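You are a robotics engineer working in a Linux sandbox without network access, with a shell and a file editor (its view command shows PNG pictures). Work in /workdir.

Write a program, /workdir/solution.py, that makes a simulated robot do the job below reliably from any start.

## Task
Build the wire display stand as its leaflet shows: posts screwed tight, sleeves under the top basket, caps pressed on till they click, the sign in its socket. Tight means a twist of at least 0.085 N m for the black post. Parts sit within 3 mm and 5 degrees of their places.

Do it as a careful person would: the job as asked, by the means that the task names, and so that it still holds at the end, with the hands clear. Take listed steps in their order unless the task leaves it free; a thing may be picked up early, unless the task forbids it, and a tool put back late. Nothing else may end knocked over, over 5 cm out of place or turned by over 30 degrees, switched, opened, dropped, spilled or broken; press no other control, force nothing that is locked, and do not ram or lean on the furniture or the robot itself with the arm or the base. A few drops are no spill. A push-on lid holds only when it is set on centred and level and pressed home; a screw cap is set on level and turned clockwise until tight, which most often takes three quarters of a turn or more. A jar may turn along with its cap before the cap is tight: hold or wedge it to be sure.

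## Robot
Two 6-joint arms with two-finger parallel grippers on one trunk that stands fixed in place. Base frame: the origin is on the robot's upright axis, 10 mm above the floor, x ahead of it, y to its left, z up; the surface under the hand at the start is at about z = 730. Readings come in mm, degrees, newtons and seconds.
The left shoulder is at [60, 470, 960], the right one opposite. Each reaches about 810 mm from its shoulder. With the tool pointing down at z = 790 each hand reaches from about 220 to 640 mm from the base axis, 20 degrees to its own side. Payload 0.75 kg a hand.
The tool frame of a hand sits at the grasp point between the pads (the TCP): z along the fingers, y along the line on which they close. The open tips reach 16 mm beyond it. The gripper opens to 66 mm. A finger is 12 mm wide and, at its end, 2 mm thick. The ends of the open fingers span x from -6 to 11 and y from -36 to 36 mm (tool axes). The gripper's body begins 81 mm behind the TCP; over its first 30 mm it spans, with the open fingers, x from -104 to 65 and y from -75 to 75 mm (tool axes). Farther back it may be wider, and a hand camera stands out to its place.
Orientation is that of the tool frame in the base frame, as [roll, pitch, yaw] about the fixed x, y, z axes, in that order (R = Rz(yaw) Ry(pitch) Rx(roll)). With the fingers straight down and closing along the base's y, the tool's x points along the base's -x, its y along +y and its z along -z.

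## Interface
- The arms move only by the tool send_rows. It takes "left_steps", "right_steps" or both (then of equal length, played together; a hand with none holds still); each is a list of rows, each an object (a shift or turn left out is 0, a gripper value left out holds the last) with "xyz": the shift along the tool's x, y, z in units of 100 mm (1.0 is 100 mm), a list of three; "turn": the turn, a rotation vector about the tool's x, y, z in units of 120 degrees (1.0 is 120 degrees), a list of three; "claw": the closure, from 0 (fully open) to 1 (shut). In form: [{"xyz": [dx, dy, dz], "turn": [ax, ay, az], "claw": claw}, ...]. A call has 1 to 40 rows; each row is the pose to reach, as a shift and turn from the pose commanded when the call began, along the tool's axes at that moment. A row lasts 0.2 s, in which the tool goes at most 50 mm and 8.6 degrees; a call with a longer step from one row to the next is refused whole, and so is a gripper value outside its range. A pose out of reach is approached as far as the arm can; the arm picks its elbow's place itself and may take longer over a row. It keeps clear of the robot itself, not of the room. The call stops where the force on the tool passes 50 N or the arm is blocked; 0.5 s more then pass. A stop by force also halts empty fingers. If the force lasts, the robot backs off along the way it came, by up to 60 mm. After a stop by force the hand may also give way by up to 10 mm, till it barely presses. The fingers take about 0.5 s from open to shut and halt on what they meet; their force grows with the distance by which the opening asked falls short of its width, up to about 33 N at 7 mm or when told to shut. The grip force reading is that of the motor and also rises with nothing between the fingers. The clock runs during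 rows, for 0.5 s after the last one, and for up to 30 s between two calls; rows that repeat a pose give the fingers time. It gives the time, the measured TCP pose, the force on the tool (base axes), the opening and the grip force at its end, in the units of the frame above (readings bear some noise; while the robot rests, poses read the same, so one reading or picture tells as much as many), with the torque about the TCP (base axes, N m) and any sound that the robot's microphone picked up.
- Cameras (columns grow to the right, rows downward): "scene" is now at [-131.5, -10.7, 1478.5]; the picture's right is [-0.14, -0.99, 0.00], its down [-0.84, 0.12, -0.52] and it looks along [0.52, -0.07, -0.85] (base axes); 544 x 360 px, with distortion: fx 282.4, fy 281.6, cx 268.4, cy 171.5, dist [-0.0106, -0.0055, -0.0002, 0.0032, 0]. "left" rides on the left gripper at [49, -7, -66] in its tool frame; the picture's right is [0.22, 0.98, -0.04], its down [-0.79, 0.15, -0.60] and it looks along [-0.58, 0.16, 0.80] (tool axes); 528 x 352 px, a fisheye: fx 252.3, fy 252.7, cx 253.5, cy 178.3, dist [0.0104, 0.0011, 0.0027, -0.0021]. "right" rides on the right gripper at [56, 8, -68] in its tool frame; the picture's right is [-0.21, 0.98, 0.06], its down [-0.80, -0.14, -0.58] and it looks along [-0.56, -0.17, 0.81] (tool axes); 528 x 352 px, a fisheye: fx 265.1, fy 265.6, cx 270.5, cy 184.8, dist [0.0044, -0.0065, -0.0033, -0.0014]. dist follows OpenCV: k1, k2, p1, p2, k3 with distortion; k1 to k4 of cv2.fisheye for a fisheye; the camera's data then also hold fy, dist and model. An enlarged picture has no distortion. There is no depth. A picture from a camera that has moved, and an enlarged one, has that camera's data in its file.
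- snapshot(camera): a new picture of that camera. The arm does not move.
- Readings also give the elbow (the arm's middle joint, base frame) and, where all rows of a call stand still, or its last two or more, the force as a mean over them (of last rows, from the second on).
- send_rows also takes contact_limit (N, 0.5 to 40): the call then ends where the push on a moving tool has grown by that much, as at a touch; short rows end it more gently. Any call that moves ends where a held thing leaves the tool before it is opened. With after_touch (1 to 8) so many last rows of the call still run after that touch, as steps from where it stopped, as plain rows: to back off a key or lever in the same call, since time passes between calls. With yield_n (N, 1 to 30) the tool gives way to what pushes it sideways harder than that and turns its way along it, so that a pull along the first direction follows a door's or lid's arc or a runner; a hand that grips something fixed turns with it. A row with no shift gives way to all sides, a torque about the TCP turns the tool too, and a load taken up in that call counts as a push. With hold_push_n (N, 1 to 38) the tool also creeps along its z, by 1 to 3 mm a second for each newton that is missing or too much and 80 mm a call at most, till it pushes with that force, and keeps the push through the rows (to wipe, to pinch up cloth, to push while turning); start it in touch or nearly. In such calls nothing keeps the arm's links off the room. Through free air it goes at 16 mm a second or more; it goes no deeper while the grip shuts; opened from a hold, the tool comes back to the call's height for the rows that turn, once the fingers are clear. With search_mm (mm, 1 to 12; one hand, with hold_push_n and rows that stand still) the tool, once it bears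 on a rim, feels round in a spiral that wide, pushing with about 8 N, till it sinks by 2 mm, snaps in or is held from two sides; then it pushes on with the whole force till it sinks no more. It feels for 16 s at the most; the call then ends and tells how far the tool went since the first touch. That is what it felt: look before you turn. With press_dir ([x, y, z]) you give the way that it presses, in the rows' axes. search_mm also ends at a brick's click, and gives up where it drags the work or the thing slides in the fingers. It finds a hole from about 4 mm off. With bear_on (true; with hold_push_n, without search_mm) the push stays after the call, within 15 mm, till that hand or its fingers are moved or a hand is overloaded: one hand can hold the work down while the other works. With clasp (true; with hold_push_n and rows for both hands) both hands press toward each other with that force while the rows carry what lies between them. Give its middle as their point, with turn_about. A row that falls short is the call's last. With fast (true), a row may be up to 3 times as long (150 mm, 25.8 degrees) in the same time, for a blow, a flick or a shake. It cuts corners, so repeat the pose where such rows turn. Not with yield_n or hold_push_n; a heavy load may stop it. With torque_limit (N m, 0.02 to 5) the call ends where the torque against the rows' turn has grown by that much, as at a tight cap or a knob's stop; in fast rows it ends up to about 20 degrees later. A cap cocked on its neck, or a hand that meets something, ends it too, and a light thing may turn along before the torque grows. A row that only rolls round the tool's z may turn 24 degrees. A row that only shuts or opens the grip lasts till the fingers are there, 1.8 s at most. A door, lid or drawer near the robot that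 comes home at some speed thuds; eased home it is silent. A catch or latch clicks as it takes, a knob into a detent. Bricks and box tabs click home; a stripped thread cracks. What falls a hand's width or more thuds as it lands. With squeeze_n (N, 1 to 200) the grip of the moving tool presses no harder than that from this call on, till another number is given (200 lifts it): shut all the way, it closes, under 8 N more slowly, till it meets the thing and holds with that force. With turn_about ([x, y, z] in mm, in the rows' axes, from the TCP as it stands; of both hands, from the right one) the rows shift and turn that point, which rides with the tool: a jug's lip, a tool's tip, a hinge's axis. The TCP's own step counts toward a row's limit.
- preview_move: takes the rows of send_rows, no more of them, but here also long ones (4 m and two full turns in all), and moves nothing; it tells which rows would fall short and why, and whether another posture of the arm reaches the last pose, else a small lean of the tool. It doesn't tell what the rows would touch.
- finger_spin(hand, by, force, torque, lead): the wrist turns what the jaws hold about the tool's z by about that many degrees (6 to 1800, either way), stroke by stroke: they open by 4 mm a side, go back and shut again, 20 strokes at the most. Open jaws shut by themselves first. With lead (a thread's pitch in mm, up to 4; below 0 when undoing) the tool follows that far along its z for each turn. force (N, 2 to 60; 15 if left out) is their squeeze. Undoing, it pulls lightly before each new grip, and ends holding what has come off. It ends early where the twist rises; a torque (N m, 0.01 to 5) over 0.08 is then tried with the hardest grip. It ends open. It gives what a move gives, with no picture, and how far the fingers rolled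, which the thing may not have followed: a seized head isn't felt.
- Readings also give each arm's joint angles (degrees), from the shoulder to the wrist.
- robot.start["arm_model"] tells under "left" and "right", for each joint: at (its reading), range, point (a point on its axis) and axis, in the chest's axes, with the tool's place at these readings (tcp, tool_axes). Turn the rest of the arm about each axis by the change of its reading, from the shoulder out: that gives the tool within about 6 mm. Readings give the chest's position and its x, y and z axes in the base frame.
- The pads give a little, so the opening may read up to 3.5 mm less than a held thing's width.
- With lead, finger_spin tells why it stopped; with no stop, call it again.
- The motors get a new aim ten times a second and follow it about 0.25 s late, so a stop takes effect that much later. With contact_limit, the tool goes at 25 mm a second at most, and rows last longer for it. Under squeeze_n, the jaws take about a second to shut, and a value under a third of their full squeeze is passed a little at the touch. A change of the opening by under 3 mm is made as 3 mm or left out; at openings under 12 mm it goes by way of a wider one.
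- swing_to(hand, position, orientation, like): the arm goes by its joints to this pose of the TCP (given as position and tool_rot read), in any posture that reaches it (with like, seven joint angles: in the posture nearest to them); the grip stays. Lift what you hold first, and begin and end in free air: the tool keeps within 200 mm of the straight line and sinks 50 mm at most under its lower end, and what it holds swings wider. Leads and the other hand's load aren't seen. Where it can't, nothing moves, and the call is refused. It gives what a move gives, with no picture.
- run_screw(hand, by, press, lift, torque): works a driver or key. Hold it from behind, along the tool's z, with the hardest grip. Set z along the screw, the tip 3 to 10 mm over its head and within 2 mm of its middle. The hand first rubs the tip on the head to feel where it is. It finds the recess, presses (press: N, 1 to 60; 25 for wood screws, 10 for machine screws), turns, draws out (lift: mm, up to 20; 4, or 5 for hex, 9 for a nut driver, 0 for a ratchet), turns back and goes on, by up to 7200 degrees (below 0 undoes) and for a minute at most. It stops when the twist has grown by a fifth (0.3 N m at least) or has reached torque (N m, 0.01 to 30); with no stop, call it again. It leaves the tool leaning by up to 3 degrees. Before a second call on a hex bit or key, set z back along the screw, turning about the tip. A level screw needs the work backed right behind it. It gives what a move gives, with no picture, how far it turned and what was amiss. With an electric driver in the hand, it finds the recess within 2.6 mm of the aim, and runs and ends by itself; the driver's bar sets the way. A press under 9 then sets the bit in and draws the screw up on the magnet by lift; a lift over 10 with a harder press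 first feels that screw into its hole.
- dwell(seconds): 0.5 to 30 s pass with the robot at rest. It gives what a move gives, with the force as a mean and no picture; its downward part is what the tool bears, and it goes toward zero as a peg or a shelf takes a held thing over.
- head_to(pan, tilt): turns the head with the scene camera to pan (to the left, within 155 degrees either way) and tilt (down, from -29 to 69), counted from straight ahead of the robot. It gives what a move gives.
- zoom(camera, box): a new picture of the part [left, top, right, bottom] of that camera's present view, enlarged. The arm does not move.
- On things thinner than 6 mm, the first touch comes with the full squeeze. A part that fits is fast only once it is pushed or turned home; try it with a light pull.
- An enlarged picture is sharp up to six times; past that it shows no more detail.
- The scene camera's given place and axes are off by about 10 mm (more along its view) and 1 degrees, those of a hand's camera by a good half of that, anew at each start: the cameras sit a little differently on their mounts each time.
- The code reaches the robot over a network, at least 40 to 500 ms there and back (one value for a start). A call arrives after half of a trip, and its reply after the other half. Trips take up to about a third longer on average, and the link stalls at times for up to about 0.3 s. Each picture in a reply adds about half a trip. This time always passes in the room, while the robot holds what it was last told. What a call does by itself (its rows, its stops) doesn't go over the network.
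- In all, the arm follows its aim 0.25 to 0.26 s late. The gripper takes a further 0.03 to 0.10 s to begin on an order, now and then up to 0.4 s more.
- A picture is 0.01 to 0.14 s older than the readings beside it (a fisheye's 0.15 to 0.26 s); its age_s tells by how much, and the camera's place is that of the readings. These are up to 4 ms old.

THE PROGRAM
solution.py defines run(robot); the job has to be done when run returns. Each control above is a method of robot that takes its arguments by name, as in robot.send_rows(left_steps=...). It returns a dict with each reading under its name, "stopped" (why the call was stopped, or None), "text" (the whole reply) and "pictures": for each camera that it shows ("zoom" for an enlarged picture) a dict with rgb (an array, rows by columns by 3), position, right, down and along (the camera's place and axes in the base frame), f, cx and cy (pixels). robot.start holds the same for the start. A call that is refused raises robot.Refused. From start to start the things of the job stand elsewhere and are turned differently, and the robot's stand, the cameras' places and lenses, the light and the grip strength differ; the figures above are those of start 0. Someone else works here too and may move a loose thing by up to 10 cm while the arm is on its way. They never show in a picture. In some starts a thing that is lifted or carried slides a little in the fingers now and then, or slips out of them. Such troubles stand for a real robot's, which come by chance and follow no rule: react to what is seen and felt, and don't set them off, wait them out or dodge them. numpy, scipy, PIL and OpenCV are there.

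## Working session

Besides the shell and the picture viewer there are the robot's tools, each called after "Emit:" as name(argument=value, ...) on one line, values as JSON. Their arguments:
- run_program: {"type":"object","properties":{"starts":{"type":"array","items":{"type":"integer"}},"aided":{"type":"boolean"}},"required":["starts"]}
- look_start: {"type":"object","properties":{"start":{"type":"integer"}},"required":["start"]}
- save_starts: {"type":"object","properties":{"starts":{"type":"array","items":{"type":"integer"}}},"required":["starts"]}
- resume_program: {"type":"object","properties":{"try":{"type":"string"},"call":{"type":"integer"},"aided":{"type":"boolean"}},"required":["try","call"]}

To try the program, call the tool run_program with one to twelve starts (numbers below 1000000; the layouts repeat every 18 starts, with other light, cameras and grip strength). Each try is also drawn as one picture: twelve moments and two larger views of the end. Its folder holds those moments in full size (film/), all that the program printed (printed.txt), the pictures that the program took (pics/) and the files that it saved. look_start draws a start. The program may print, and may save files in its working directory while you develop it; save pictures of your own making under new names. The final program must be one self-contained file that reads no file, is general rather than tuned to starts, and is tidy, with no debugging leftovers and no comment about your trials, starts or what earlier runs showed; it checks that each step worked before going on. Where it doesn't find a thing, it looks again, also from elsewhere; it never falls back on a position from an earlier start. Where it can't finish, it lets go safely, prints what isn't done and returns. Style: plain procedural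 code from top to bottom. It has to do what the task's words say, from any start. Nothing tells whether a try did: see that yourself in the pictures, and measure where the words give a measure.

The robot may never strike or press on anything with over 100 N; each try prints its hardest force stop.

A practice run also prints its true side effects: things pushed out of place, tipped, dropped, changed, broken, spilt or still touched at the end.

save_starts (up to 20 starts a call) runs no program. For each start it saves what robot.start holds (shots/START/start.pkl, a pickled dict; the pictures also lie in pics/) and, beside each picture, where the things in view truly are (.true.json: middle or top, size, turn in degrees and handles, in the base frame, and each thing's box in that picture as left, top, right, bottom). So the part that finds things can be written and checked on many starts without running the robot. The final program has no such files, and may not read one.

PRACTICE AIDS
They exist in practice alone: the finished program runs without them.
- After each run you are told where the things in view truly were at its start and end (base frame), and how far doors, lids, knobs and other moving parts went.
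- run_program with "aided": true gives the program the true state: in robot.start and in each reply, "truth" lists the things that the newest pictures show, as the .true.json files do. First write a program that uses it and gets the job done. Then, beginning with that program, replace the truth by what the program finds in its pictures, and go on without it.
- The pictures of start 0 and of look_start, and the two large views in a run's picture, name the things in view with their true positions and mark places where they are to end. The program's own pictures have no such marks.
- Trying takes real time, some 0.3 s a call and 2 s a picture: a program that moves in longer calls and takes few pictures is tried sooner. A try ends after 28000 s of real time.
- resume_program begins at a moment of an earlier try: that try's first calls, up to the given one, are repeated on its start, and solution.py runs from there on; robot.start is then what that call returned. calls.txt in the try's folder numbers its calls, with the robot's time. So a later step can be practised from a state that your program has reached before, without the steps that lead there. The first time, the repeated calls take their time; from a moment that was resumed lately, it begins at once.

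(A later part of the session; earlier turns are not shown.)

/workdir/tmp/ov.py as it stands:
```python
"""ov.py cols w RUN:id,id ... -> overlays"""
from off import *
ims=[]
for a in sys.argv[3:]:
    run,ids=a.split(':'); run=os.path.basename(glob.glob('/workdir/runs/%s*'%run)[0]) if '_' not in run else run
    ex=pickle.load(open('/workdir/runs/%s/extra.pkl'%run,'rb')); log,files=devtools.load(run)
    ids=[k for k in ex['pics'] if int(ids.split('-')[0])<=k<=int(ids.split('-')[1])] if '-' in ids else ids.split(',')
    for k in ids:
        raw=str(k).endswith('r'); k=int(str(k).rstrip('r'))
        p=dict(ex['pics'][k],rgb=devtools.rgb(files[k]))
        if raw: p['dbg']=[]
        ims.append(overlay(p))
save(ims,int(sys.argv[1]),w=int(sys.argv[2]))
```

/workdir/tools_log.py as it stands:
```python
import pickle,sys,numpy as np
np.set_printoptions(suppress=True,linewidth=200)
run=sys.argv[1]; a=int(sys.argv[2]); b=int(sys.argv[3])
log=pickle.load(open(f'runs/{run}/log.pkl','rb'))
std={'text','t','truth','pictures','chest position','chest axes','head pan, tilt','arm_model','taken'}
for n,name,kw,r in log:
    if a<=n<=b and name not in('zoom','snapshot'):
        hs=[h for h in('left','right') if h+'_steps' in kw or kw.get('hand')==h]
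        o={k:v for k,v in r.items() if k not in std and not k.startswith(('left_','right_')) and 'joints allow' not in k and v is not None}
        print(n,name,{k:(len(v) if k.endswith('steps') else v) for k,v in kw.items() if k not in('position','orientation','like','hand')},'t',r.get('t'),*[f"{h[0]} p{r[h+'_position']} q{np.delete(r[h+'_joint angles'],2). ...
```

View /workdir/tmp/s.png

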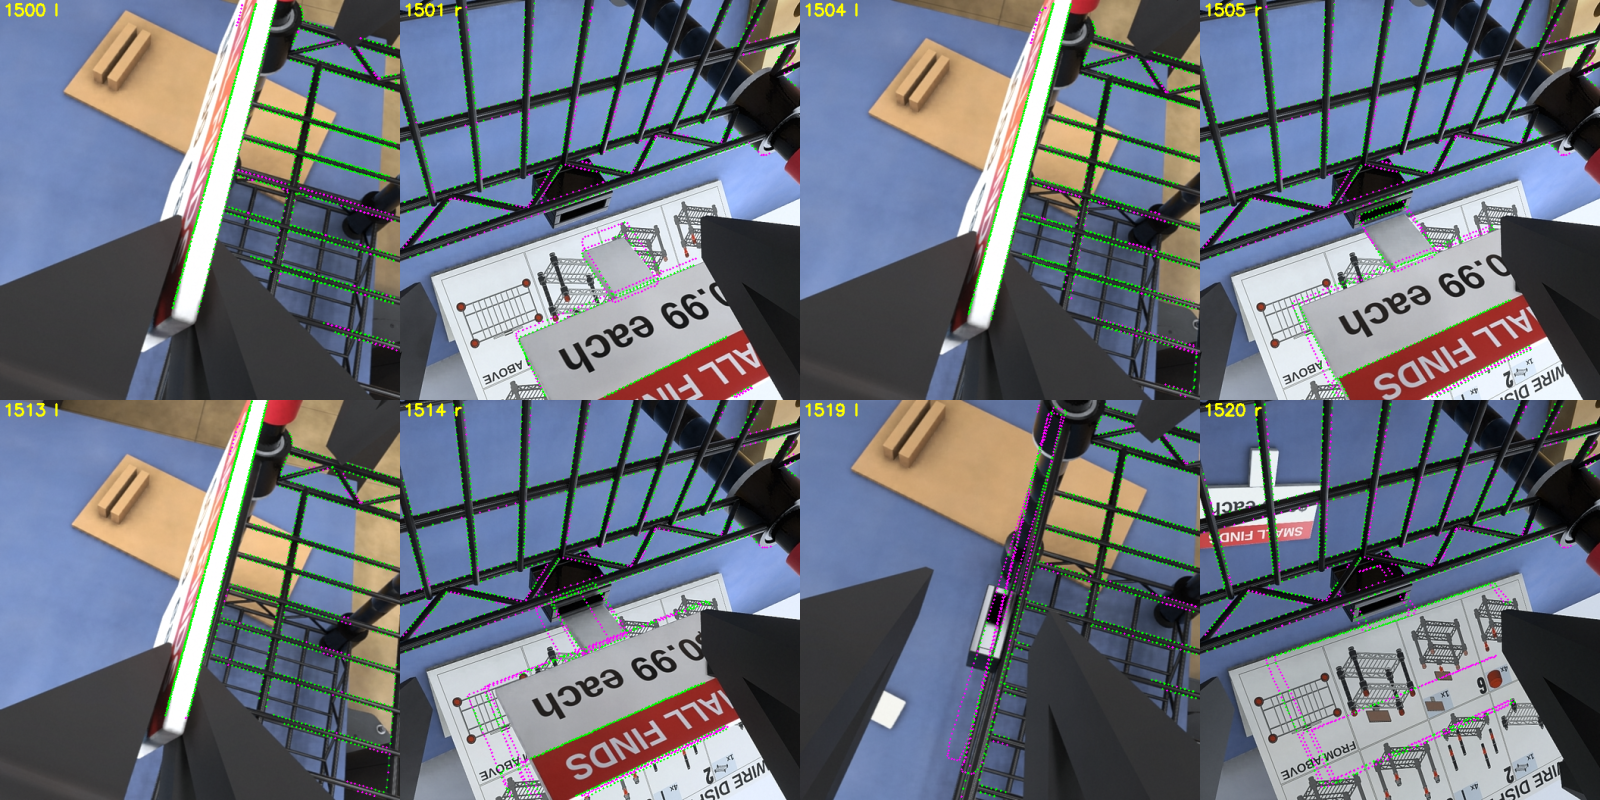

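```bash
cd /workdir; grep '  fit' runs/042_start86/notes.txt | awk '$1>380 && $1<410' | cut -c1-150; python tools_log.py 042_start86 391 410 | grep -v dwell | cut -c1-200; cd tmp; python ov.py 4 400 042_start86:381-410
```

```text
382   fit 381 post 0.79 131 [-0.22 -0.6   0.01] [ 1.43 -0.51  0.29]
382   fit 381 base 0.00 0 [-0.  0.  0.] [ 0.  0. -0.]
382   fit 382 post 0.74 106 [-0.16 -0.76  0.1 ] [ 1.14 -2.17 -1.8 ]
382   fit 382 base 0.74 471 [ 0.   -0.08  0.1 ] [ 3.36 -0.34 -1.59]
387   fit 386 post 0.72 136 [ 0.04 -0.05 -0.02] [-0.35  0.34 -0.25]
387   fit 386 base 0.00 0 [ 0. -0. -0.] [ 0. -0. -0.]
387   fit 387 post 0.78 110 [-0.03 -0.33  0.06] [ 0.06 -1.61 -2.06]
387   fit 387 base 0.74 475 [ 0.03 -0.08  0.1 ] [ 2.61 -1.03 -1.52]
396   fit 396 base 0.90 458 [ 0.03 -0.13  0.16] [ 1.54 -1.26 -1.33]
404   fit 404 base 0.79 330 [ 0.01 -0.06  0.02] [ 2.4   0.33 -0.43]
391 send_rows {'right_steps': 1, 'squeeze_n': 200} t 511.0 r p[488.9,-137.6,864.3] q[24.8,39.9,76.0,42.7,64.1,-71.7] F[-1.5,-0.8,1.9] M[-0.11,0.12,0.17] w29.4 g0.0 {}
392 swing_to {} t 512.7 r p[481.4,-165.2,903.3] q[24.6,40.4,64.3,30.9,83.1,-75.5] F[-9.5,-4.1,-0.4] M[0.13,-0.09,-0.09] w29.4 g0.1 {}
393 swing_to {} t 515.0 r p[409.8,-137.1,965.5] q[35.4,48.5,38.1,23.1,118.5,40.4] F[-12.3,-8.1,-2.6] M[0.2,-0.07,-0.03] w29.4 g0.0 {}
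394 swing_to {} t 516.3 r p[469.3,-84.0,968.1] q[44.0,52.7,23.2,-2.1,105.0,-1.9] F[-1.7,-1.9,0.6] M[-0.08,0.18,-0.01] w29.4 g0.0 {}
397 send_rows {'right_steps': 1} t 518.4 r p[469.1,-85.8,973.0] q[44.0,52.3,22.9,-2.4,105.6,-2.0] F[8.9,8.1,0.4] M[-0.12,0.0,-0.04] w29.4 g0.0 {}
398 send_rows {'right_steps': 7} t 520.6 r p[469.9,-85.1,948.3] q[43.9,49.1,33.9,-2.1,97.4,-2.0] F[13.7,13.7,2.4] M[-0.2,0.09,-0.04] w29.4 g0.1 {}
399 send_rows {'right_steps': 7} t 522.6 r p[469.4,-85.3,948.1] q[43.9,48.4,35.2,-2.0,96.5,-137.5] F[10.5,9.1,0.7] M[-0.03,0.01,0.02] w29.4 g0.2 {}
400 send_rows {'right_steps': 1, 'squeeze_n': 200} t 523.5 r p[468.6,-85.5,954.1] q[44.0,48.0,35.0,-2.0,96.9,-138.0] F[-5.9,-5.3,-3.6] M[0.15,-0.15,-0.05] w14.4 g30.1 {}
401 send_rows {'right_steps': 40, 'torque_limit': 0.08} t 532.4 r p[470.3,-87.0,953.0] q[43.7,47.9,35.3,-1.9,96.5,131.9] F[-0.6,-1.1,-3.4] M[0.12,-0.13,0.01] w14.4 g30.3 {}
402 send_rows {'right_steps': 1, 'squeeze_n': 200} t 533.3 r p[470.5,-86.8,952.5] q[43.7,47.8,35.5,-1.9,96.3,132.1] F[10.7,9.8,1.8] M[-0.13,0.12,0.01] w28.5 g0.0 {}
405 send_rows {'right_steps': 13} t 537.8 r p[471.0,-85.9,956.8] q[43.7,47.9,34.6,-1.9,96.8,-137.8] F[8.4,7.4,1.9] M[-0.07,0.19,0.05] w28.5 g0.0 {}
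406 send_rows {'right_steps': 2} t 538.8 r p[470.0,-89.1,947.1] q[43.6,45.9,40.1,-1.9,93.0,-138.0] F[12.5,12.7,1.8] M[-0.15,0.11,-0.01] w28.5 g0.1 {}
407 send_rows {'right_steps': 1} t 539.6 r p[470.2,-88.6,946.0] q[43.6,45.9,40.4,-1.9,92.6,-137.9] F[6.5,5.4,1.1] M[-0.13,0.14,0.01] w28.5 g0.0 {}
408 send_rows {'right_steps': 1, 'squeeze_n': 200} t 540.6 r p[470.0,-87.9,943.8] q[43.6,45.9,40.8,-1.9,92.1,-138.0] F[9.6,9.4,2.1] M[-0.16,0.11,-0.03] w0.0 g20.9 {}
409 send_rows {'right_steps': 1, 'squeeze_n': 200} t 541.5 r p[469.3,-87.7,944.9] q[43.6,45.9,40.6,-1.7,92.5,-138.0] F[-3.6,-5.1,-2.9] M[0.09,-0.2,0.01] w12.2 g0.1 {}
410 send_rows {'right_steps': 5} t 543.1 r p[468.8,-88.2,965.2] q[43.6,47.1,34.4,-1.7,97.8,-138.1] F[-10.7,-9.3,-2.3] M[0.12,-0.15,-0.04] w12.2 g0.1 {}
```

View /workdir/tmp/s.png

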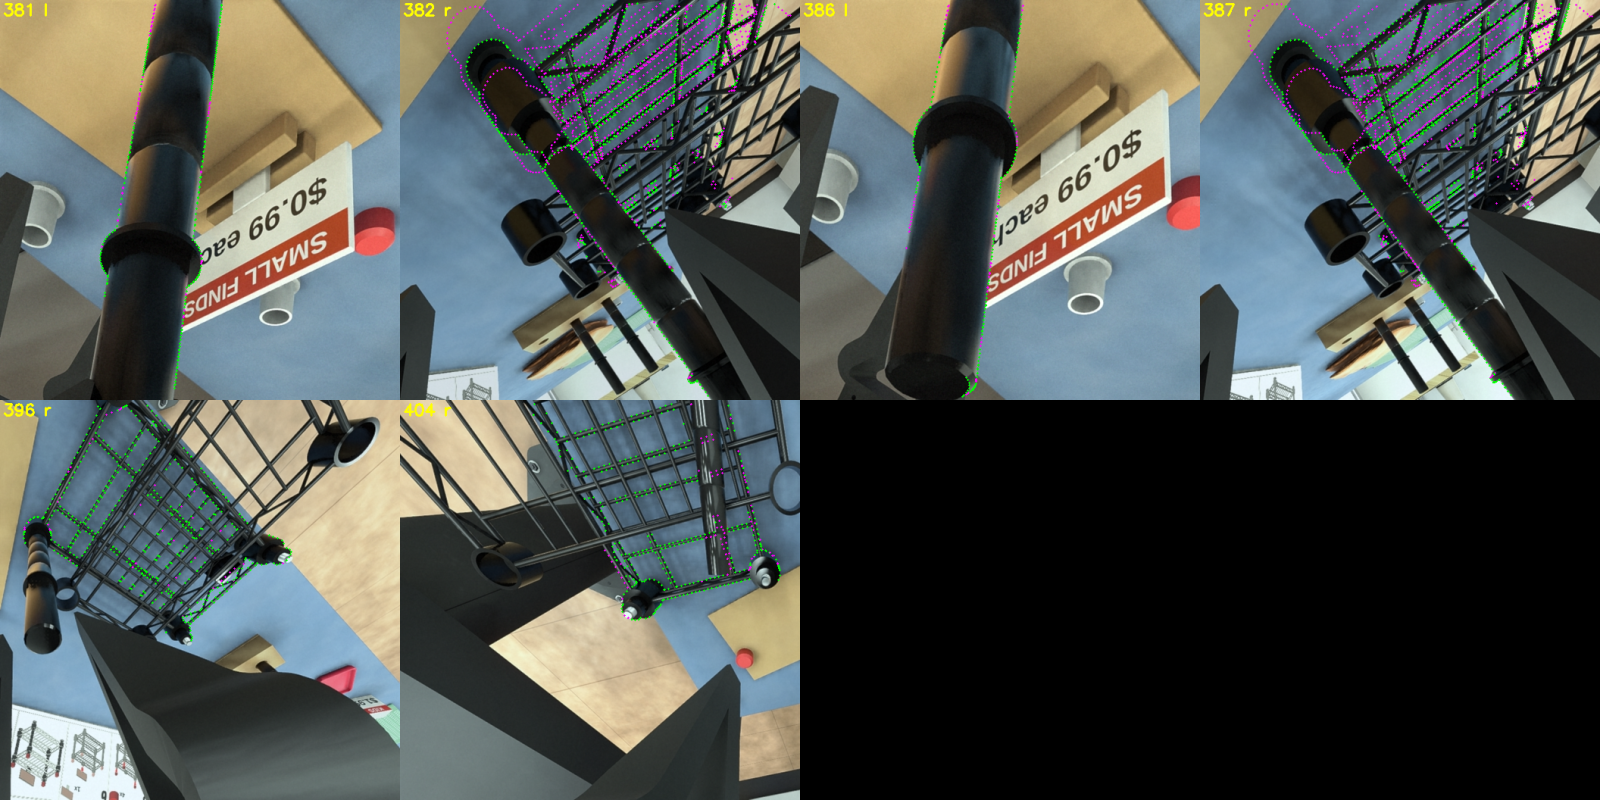

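```bash
cd /workdir
for s in 74 80; do echo == $s; grep -v '  fit' runs/042_start$s/notes.txt | cut -c1-190 | grep -v 'close in\| grip \|found s\|found c' | awk '!s[$0]++' | head -42; done; cat src/survey.py
```

```text
== 74
5 shelves [(0.85, 345), (0.89, 561)]
46 cal left 10 18 [0.09 0.21 0.03 0.21 0.2  0.43] [-0.    0.15 -0.04 -0.73 -1.6  -0.61]
96 cal right 10 16 [0.09 0.09 0.04 0.13 0.18 0.37] [ 0.13 -0.05  0.11 -1.48 -0.75 -1.98]
96 MARK cal
135 found post [0.8, 0.71, 0.63, 0.61] [0.63 0.64 0.65 0.63]
174 found post [0.79, 0.67, 0.65, 0.64] [0.67 0.58 0.68 0.65 0.66 0.66 0.68 0.57]
219 found post [0.72, 0.68, 0.57, 0.57] [0.68 0.59 0.64 0.59 0.6  0.65 0.67 0.6 ]
219 TROUBLE survey <run_path>.Trouble: not all the parts are to be seen
260 found post [0.78, 0.72, 0.71, 0.59] [0.69 0.67 0.71 0.66 0.64 0.62 0.65 0.68]
302 found post [0.78, 0.73, 0.7, 0.64] [0.74 0.69 0.67 0.66 0.68 0.59 0.61 0.65]
343 found post [0.71, 0.68, 0.65, 0.59] [0.64 0.65 0.72 0.58 0.64 0.61 0.58 0.62]
343 TROUBLE survey <run_path>.Trouble: not all the parts are to be seen
387 found post [0.77, 0.74, 0.7, 0.62] [0.7  0.71 0.72 0.74 0.65 0.64 0.64 0.67]
427 found post [0.71, 0.7, 0.62, 0.49] [0.71 0.64 0.6  0.66 0.68 0.71 0.61 0.65]
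468 found post [0.72, 0.65, 0.63, 0.48] [0.71 0.67 0.68 0.6  0.68 0.7  0.61 0.6 ]
468 TROUBLE survey <run_path>.Trouble: not all the parts are to be seen
508 found post [0.71, 0.71, 0.71, 0.64] [0.66 0.65 0.74 0.65 0.62 0.68 0.6  0.68]
551 found post [0.71, 0.62, 0.59, 0.53] [0.71 0.65 0.68 0.65 0.69 0.64 0.57 0.67]
590 found post [0.72, 0.67, 0.55, 0.52] [0.74 0.67 0.64 0.63 0.68 0.64 0.58 0.69]
590 TROUBLE survey <run_path>.Trouble: not all the parts are to be seen
633 found post [0.77, 0.72, 0.7, 0.6] [0.7  0.7  0.68 0.75 0.64 0.66 0.69 0.66]
675 found post [0.78, 0.73, 0.67, 0.64] [0.7  0.68 0.68 0.73 0.7  0.62 0.67 0.66]
713 found post [0.79, 0.7, 0.67, 0.64] [0.64 0.7  0.65 0.67 0.66 0.63 0.59 0.65]
713 TROUBLE survey <run_path>.Trouble: not all the parts are to be seen
754 found post [0.79, 0.74, 0.73, 0.63] [0.75 0.72 0.72 0.73 0.67 0.7  0.67 0.65]
754 socket [0.85 0.06]
754 MARK survey
757 leaflet 757
757 MARK place
786 MARK park
786 move sleeve [ 316.53 -128.45  737.29]
812 move cap [343.84 -88.7  736.75]
856 board [-41.08  -8.73  -0.  ] [-40.38  -9.22   0.  ]
856 move sleeve [534.45 -55.93 737.6 ]
856 TROUBLE uncover_parts > move_parts > relay <run_path>.Trouble: no hand can move the sleeve as it has to
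863 shelf base 0.51 [ 0.24  0.54 -1.77 -0.11  0.04 -0.16]
868 shelf basket 0.89 [ 1.78  1.05 -0.13  0.17 -0.17 -0.11]
879 identify sign [0.89] [510.19 -55.01 738.48] 4.17
879 move sleeve [534.45 -55.93 737.6 ]
879 TROUBLE uncover_parts > move_parts > relay <run_path>.Trouble: no hand can move the sleeve as it has to
886 shelf base 0.51 [ 0.83  0.45 -0.26  0.03 -0.16  0.03]
891 shelf basket 0.86 [ 2.2   0.76 -0.84 -0.03 -0.24 -0.15]
== 80
5 shelves [(0.11, 68), (0.89, 468)]
8 shelves [(0.32, 146), (0.9, 564)]
11 shelves [(0.83, 543), (0.77, 334)]
63 cal left 10 20 [0.07 0.13 0.04 0.18 0.14 0.31] [ 0.01  0.16 -0.38  0.53 -0.98  1.28]
115 cal right 13 19 [0.14 0.16 0.09 0.33 0.17 0.43] [-1.36 -0.93  0.49  3.55 -0.95  1.87]
115 MARK cal
157 found post [0.59, 0.58, 0.55, 0.47] [0.61 0.61 0.68 0.64]
157 socket [0.83 0.1 ]
157 MARK survey
160 leaflet 160
227 found post [0.77, 0.72, 0.54, 0.43, 0.58, 0.47, 0.37, 0.34, 0.27] [0.61 0.67 0.59 0.62 0.41 0.29 0.32 0.31 0.43]
227 fixture moved (array([102.22, 109.4 ]), 70) [-4.07 -6.63  0.    0.    0.    4.57]
227 fixture moved (array([ 33.57, 112.19]), 33.0) [  0.82  24.61   0.     0.     0.   -10.63]
235 identify post [0.71] [598.59  70.89 745.7 ] 0.32
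242 identify post [0.64] [549.94  92.57 744.84] 0.23
252 identify post [0.62] [454.75 136.25 745.85] 0.07
259 identify post [0.64] [502.3  115.13 745.85] 0.20
259 TROUBLE make_room <run_path>.Trouble: there is no place for the base where the hands reach all its corners
267 shelf base 0.89 [ 0.2   0.85  0.02  0.07 -0.06  0.02]
272 shelf basket 0.91 [ 0.7   0.36 -0.98 -0.11 -0.24 -0.07]
283 identify post [0.65] [454.44 136.24 745.36] 0.23
283 TROUBLE make_room <run_path>.Trouble: there is no place for the base where the hands reach all its corners
289 shelf base 0.92 [-0.12 -0.29 -0.35 -0.01  0.11  0.06]
294 shelf basket 0.91 [ 0.77  0.39 -0.65  0.16 -0.22  0.14]
305 identify post [0.61] [454.29 135.95 745.32] 0.20
305 TROUBLE make_room <run_path>.Trouble: there is no place for the base where the hands reach all its corners
312 shelf base 0.88 [ 0.83  0.82 -0.21  0.14 -0.13  0.14]
317 shelf basket 0.89 [ 0.52 -0.19 -0.28 -0.14 -0.2  -0.01]
329 identify post [0.67] [454.19 136.27 745.72] 0.27
329 TROUBLE make_room <run_path>.Trouble: there is no place for the base where the hands reach all its corners
336 shelf base 0.91 [ 0.13  0.83 -0.18  0.08  0.06  0.01]
342 shelf basket 0.81 [ 0.15  0.51  0.1  -0.08 -0.27 -0.01]
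353 identify post [0.67] [454.34 135.9  744.88] 0.22
353 TROUBLE make_room <run_path>.Trouble: there is no place for the base where the hands reach all its corners
359 shelf base 0.91 [ 0.97 -0.39 -0.63  0.09 -0.17  0.12]
364 shelf basket 0.89 [ 0.84 -0.26 -0.89  0.06 -0.16  0.03]
376 identify post [0.66] [454.32 135.97 745.57] 0.15
376 TROUBLE make_room <run_path>.Trouble: there is no place for the base where the hands reach all its corners


# ---------------------------------------------------------------- finding the parts

CELL = 3.0
PLAN = np.stack(np.meshgrid(np.arange(240, 870, CELL), np.arange(-620, 620, CELL), indexing="ij"), -1)
BLUE, GREY, RED, DARK = range(4)
BOARD_TOP = 4.0
HOLDER_TOP = 33.0


def colour_masks(pic):
    if "masks" not in pic:
        red, green, blue = np.moveaxis(np.log(tints(pic)), -1, 0)
        pic["masks"] = np.uint8(255) * np.stack([(np.abs(red - blue) < 0.13) & (np.abs(green) < 0.5),
                                 (red - blue > 0.16) & (red - blue < 0.58) & (green > -0.45),
                                 (red - 1.5 * green + 0.5 * blue > 0.4) & (red > -0.3), green < -0.8], -1)
    return pic["masks"]


def plan_view(job, views, height, in_front=(), aslant=False):
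    """For each cell of the plan at this height, the share of the views that show each colour there."""
    points = np.insert(PLAN, 2, job["table"] + height, axis=-1).astype(np.float32)
    total, weights = 0.0, 0.0
    for pic in views:
        pixels, sight = pixels_of(pic, points), pic["pose"][:3, 3] - points
        past_side_table = apply(inverse(job["corner"]), points + sight * (160 - height) / sight[..., 2:])[..., 1] > -20
        weight = (sample(covered_by(job, pic, in_front), pixels, 255) == 0) * past_side_table * (300 / length(sight)) ** 2
        weight *= 2 * unit(sight)[..., 0] ** 2 if aslant else 1
        total, weights = total + sample(colour_masks(pic), pixels) * weight[..., None], weights + weight
    return (total / 255 / (weights[..., None] + 0.2)).astype(np.float32)


def on_plan(layer, points):
    return sample(layer.astype(np.float32), (points[..., 1::-1] - PLAN[0, 0, ::-1]) / CELL, 0)


def blurred(layer, radius):
    kernel = disc(radius / CELL).astype(np.float32)
    return cv2.filter2D(layer.astype(np.float32), -1, kernel / kernel.sum())


def patches(mask):
    labels, count = ndimage.label(mask)
    return sorted((labels == label + 1 for label in range(count)), key=np.sum, reverse=True)


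def peaks(score, least, apart):
    """The places where a score is highest, best first."""
    found, score = [], score * (PLAN[..., 0] < 790)
    while score.max() > least and len(found) < 8:
        gaps = length(PLAN - PLAN[np.unravel_index(score.argmax(), score.shape)])
        weight = np.maximum(score - 0.7 * score.max(), 0) * (gaps < 10)
        found.append(np.tensordot(weight, PLAN, 2) / weight.sum())
        PEAKS.append(round(float(score.max()), 2))  #dev
        score = score * (gaps > apart)
    return found
PEAKS = []  #dev


def map_table(job, views):
    """Find the blue top, and its corner at the front on the right."""
    blue = ndimage.binary_opening(plan_view(job, views, 0)[..., BLUE] > 0.4)
    cells = PLAN[blue & patches(ndimage.binary_dilation(blue, iterations=2))[0]]
    hull = cv2.convexHull(cells.astype(np.float32))[:, 0]
    turns = rot_z(np.arange(-10, 10.1, 0.25))[:, :2, :2]
    turn = turns[np.argmax(((hull - cells.mean(0)) @ turns).min(1) @ [2, 1])]
    job["corner"] = pose(rot_z(yaw_of(turn)), np.append(turn @ (hull @ turn).min(0), 0))


def inland(job):
    """How far each cell of the plan lies from the table's front and right edges."""
    return ((PLAN - job["corner"][:2, 3]) @ job["corner"][:2, :2]).min(-1)


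def find_bars(job, layer, half, beside, least):
    """Frames on the table whose x axes run along narrow bars in a layer, with nothing at the given distances beside them."""
    cells, yaws = PLAN[layer > max(1.5 * least, np.sort(layer, axis=None)[-700])], np.arange(-180, 0, 3.0)
    if not len(cells):
        return []
    frames = pose(rot_z(yaws), np.insert(cells, 2, job["table"], axis=1)[:, None])
    along, *aside = (on_plan(layer, apply(frames, grid(np.linspace(-half, half, 16), ys, (0,)) * job["scale"])).mean(-1)
                     for ys in ((-1.5, 1.5), -np.array(beside), beside))
    score = along - 1.5 * np.maximum(*aside)
    found = []
    while score.max() > least and len(found) < 5:
        PEAKS.append(round(float(score.max()), 2))  #dev
        found.append(frames[np.unravel_index(score.argmax(), score.shape)])
        score[length(cells - found[-1][:2, 3]) < 70] = 0
    return found


def find_signs(job, views):
    band = plan_view(job, views, BOARD_TOP + (BAND_FOOT + SIGN_TOP) / 2 * job["scale"], aslant=True)[..., RED]
    large = ndimage.binary_opening(plan_view(job, views, 10)[..., RED] > 0.3, disc(15 / CELL))
    band *= (inland(job) > -30) & (blurred(large, 60) < 0.01)
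    return [shift(BOARD_TOP * UP) @ frame for frame in find_bars(job, band, 45, (14, 22), 0.1)]


def find_lying_posts(job, views):
    dark = blurred(plan_view(job, views, 10)[..., DARK], 4) * (inland(job) > 0)
    return [frame @ pose(rot_y(89.0), np.array([-POST_LENGTH / 2, 0, 8]) * job["scale"]) for frame in find_bars(job, dark, 72, (17, 24), 0.15)]


def find_posts(job, views):
    dark = [plan_view(job, views, BOARD_TOP + height * job["scale"])[..., DARK] for height in (RING_TOP, POST_LENGTH - 5)]
    score = blurred(np.minimum(*dark), 4) - 0.7 * blurred(dark[1], 24) - blurred(plan_view(job, views, HOLDER_TOP)[..., BLUE], 18)
    return [shift([*place, job["table"] + BOARD_TOP]) for place in peaks(score * (inland(job) > 15), 0.25, 35)]


def find_small_parts(job, views, kind):
    colour, height = {"cap": (RED, 10), "sleeve": (GREY, 11)}[kind]
    layer = plan_view(job, views, height, in_state(things_of(job, "sign"), "loose"))
    blob = blurred(layer[..., colour], 10)
    score = blob - 1.5 * ndimage.grey_opening(blob, footprint=disc(24 / CELL)) - blurred(layer[..., BLUE], 7)
    return [shift([*place, job["table"] + BOARD_TOP / 2]) for place in peaks(score * (inland(job) > -8), 0.3, 24)]


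def likeness(job, views, thing):
    """How well a supposed thing's outline shows in the nearest pictures, and where they put it."""
    middle = outer_points(job, thing).mean(0)
    views = sorted(views, key=lambda pic: length(pic["pose"][:3, 3] - middle) + 4.0 * sample(pic["hidden"], pixels_of(pic, middle), 255))
    fits = [measure(job, pic, thing, doubt_of(2, (3, 3, 1.5))) for pic in views[:5]]
    shares = np.array([fit["share"] * (fit["count"] > 8) for fit in fits])
    best = np.argsort(shares)[-3:]
    return shares[best].mean(), pose(thing["pose"][:3, :3], np.median([fits[i]["pose"][:3, 3] for i in best], axis=0))


def find_kind(job, views, kind, known, ruled_out):
    """Poses of the things of one kind that the views show, the surest first."""
    if kind in ("sleeve", "cap"):
        frames = find_small_parts(job, views, kind)
    else:
        frames = {"sign": find_signs, "post": find_posts}[kind](job, views)
    if kind == "post" and job["begun"]:
        frames += find_lying_posts(job, views)
    checked = [likeness(job, views, {"kind": kind, "pose": frame, "state": "loose"}) for frame in known + frames]
    note(job, "found", kind, PEAKS, np.array([one[0] for one in checked]))  #dev
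    PEAKS.clear()  #dev
    found = list(ruled_out)
    for rank in sorted(range(len(checked)), key=lambda rank: 0.03 * max(rank - len(known), -2) - checked[rank][0]):
        share, frame = checked[rank]
        if share > (0.15 if job["begun"] else 0.3) and all(length(frame[:2, 3] - other[:2, 3]) > 18 for other in found):
            found.append(frame)
    return found[len(ruled_out):]


def map_fixtures(job, views):
    """Make obstacles of all else on the table: the posts' holder, the board with the sign's blocks, the leaflet.

    Once the work has begun, the known ones are only followed to where they may have been pushed.
    """
    taken = (plan_view(job, views, 0)[..., BLUE] < 0.08) & (inland(job) > 0)
    seen = []
    for patch in patches(ndimage.binary_opening(taken, disc(20 / CELL))):
        centre, size, yaw = cv2.minAreaRect(PLAN[patch].astype(np.float32))
        frame = pose(rot_z(yaw + 90 * (size[0] > size[1])), [*centre, job["table"]])
        riders = {thing["kind"]: thing for thing in in_state(job["things"], "loose") if on_plan(patch, thing["pose"][:3, 3]) > 0.5}
        top = HOLDER_TOP if "post" in riders else BOARD_TOP if "sign" in riders else 120 if centre[0] > 720 else 70
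        seen.append({"pose": frame, "state": "loose", "boxes": [(np.eye(4), np.sort(size) / 2 + CELL, top)]})
        if top == BOARD_TOP and not job["begun"]:
            job["board"] = seen[-1]
            job["board"]["boxes"].append((inverse(frame) @ riders["sign"]["pose"], (32, 11), 17))
    if not job["begun"]:
        job["fixtures"] = seen
    for fixture in job["fixtures"]:
        for other in seen:
            gap = pose_gap(other["pose"], fixture["pose"])
            if 8 < length(gap[:2]) + abs(wrap(gap[5], 180)) < 140 and np.abs(other["boxes"][0][1] - fixture["boxes"][0][1]).max() < 11:
                fixture["pose"] = shift(gap[:3]) @ fixture["pose"] @ pose(rot_z(wrap(gap[5], 180)))
                note(job, "fixture moved", fixture["boxes"][0][1:], gap)  #dev


def look_over(job, places, cameras):
    """Take a whole picture of each place on the table, with the nearer hand and from a new side."""
    views = []
    for hand in ("right", "left"):
        park(job, OTHER[hand])
        set_grip(job, hand, FULL_OPENING)
        for place in places:
            if (place[1] > job["middle"]) == (hand == "left"):
                cameras.append(face(job, hand, np.append(place, job["table"]), avoid=cameras[len(views)::len(places)]))
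                views.append(take_picture(job, hand))
    return views


def places_to_see(job):
    edge, middle = job["corner"][1, 3], job["middle"]
    return np.vstack([grid((350, 520, 680), (edge + 60, edge + 200)), grid((420, 600), (middle + 150, middle + 260))])


def read_views(job, views, ruled_out):
    """Give the loose and the lost parts the places at which the views show them."""
    for kind in WANTED:
        parts = in_state(things_of(job, kind), "loose", "lost")
        known = [part["pose"] for part in in_state(parts, "loose")]
        built_in = [part["pose"] for part in in_state(things_of(job, kind), "placed", "seated", "fitted")]
        for part in parts:
            part["state"] = "lost"
        for part, frame in zip(parts, find_kind(job, views, kind, known, built_in + ruled_out.get(kind, [])) if parts else ()):
            part.update(pose=frame, state="loose", doubt=doubt_of(0.3, 1.0))
    map_fixtures(job, views)


def survey(job):
    """Find all the parts, and the side of the basket on which its socket sits."""
    job["middle"] = job["base"]["pose"][1, 3]
    views, cameras = [locate_camera(job, pic) for pic in job["views"]], []
    map_table(job, views)
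    places = places_to_see(job)
    for _ in range(3):
        views += look_over(job, places, cameras)
        map_table(job, views)
        read_views(job, views, {})
        if not in_state(job["things"], "lost") and any(fixture is job.get("board") for fixture in job["fixtures"]):
            break
    else:
        raise Trouble("not all the parts are to be seen")
    sides = job["basket"]["pose"] @ pose(rot_z(np.array([0.0, 180.0])))
    dark = blurred(plan_view(job, views, 20)[..., DARK], 4)
    darkness = on_plan(dark, apply(sides, (SOCKET + grid((-8, 0, 8), (2,), (0,))) * job["scale"])).mean(-1)
    note(job, "socket", darkness)  #dev
    job["basket"]["pose"] = sides[np.argmax(darkness)]
    job.update(surveyed=True, begun=True, views=[])
```

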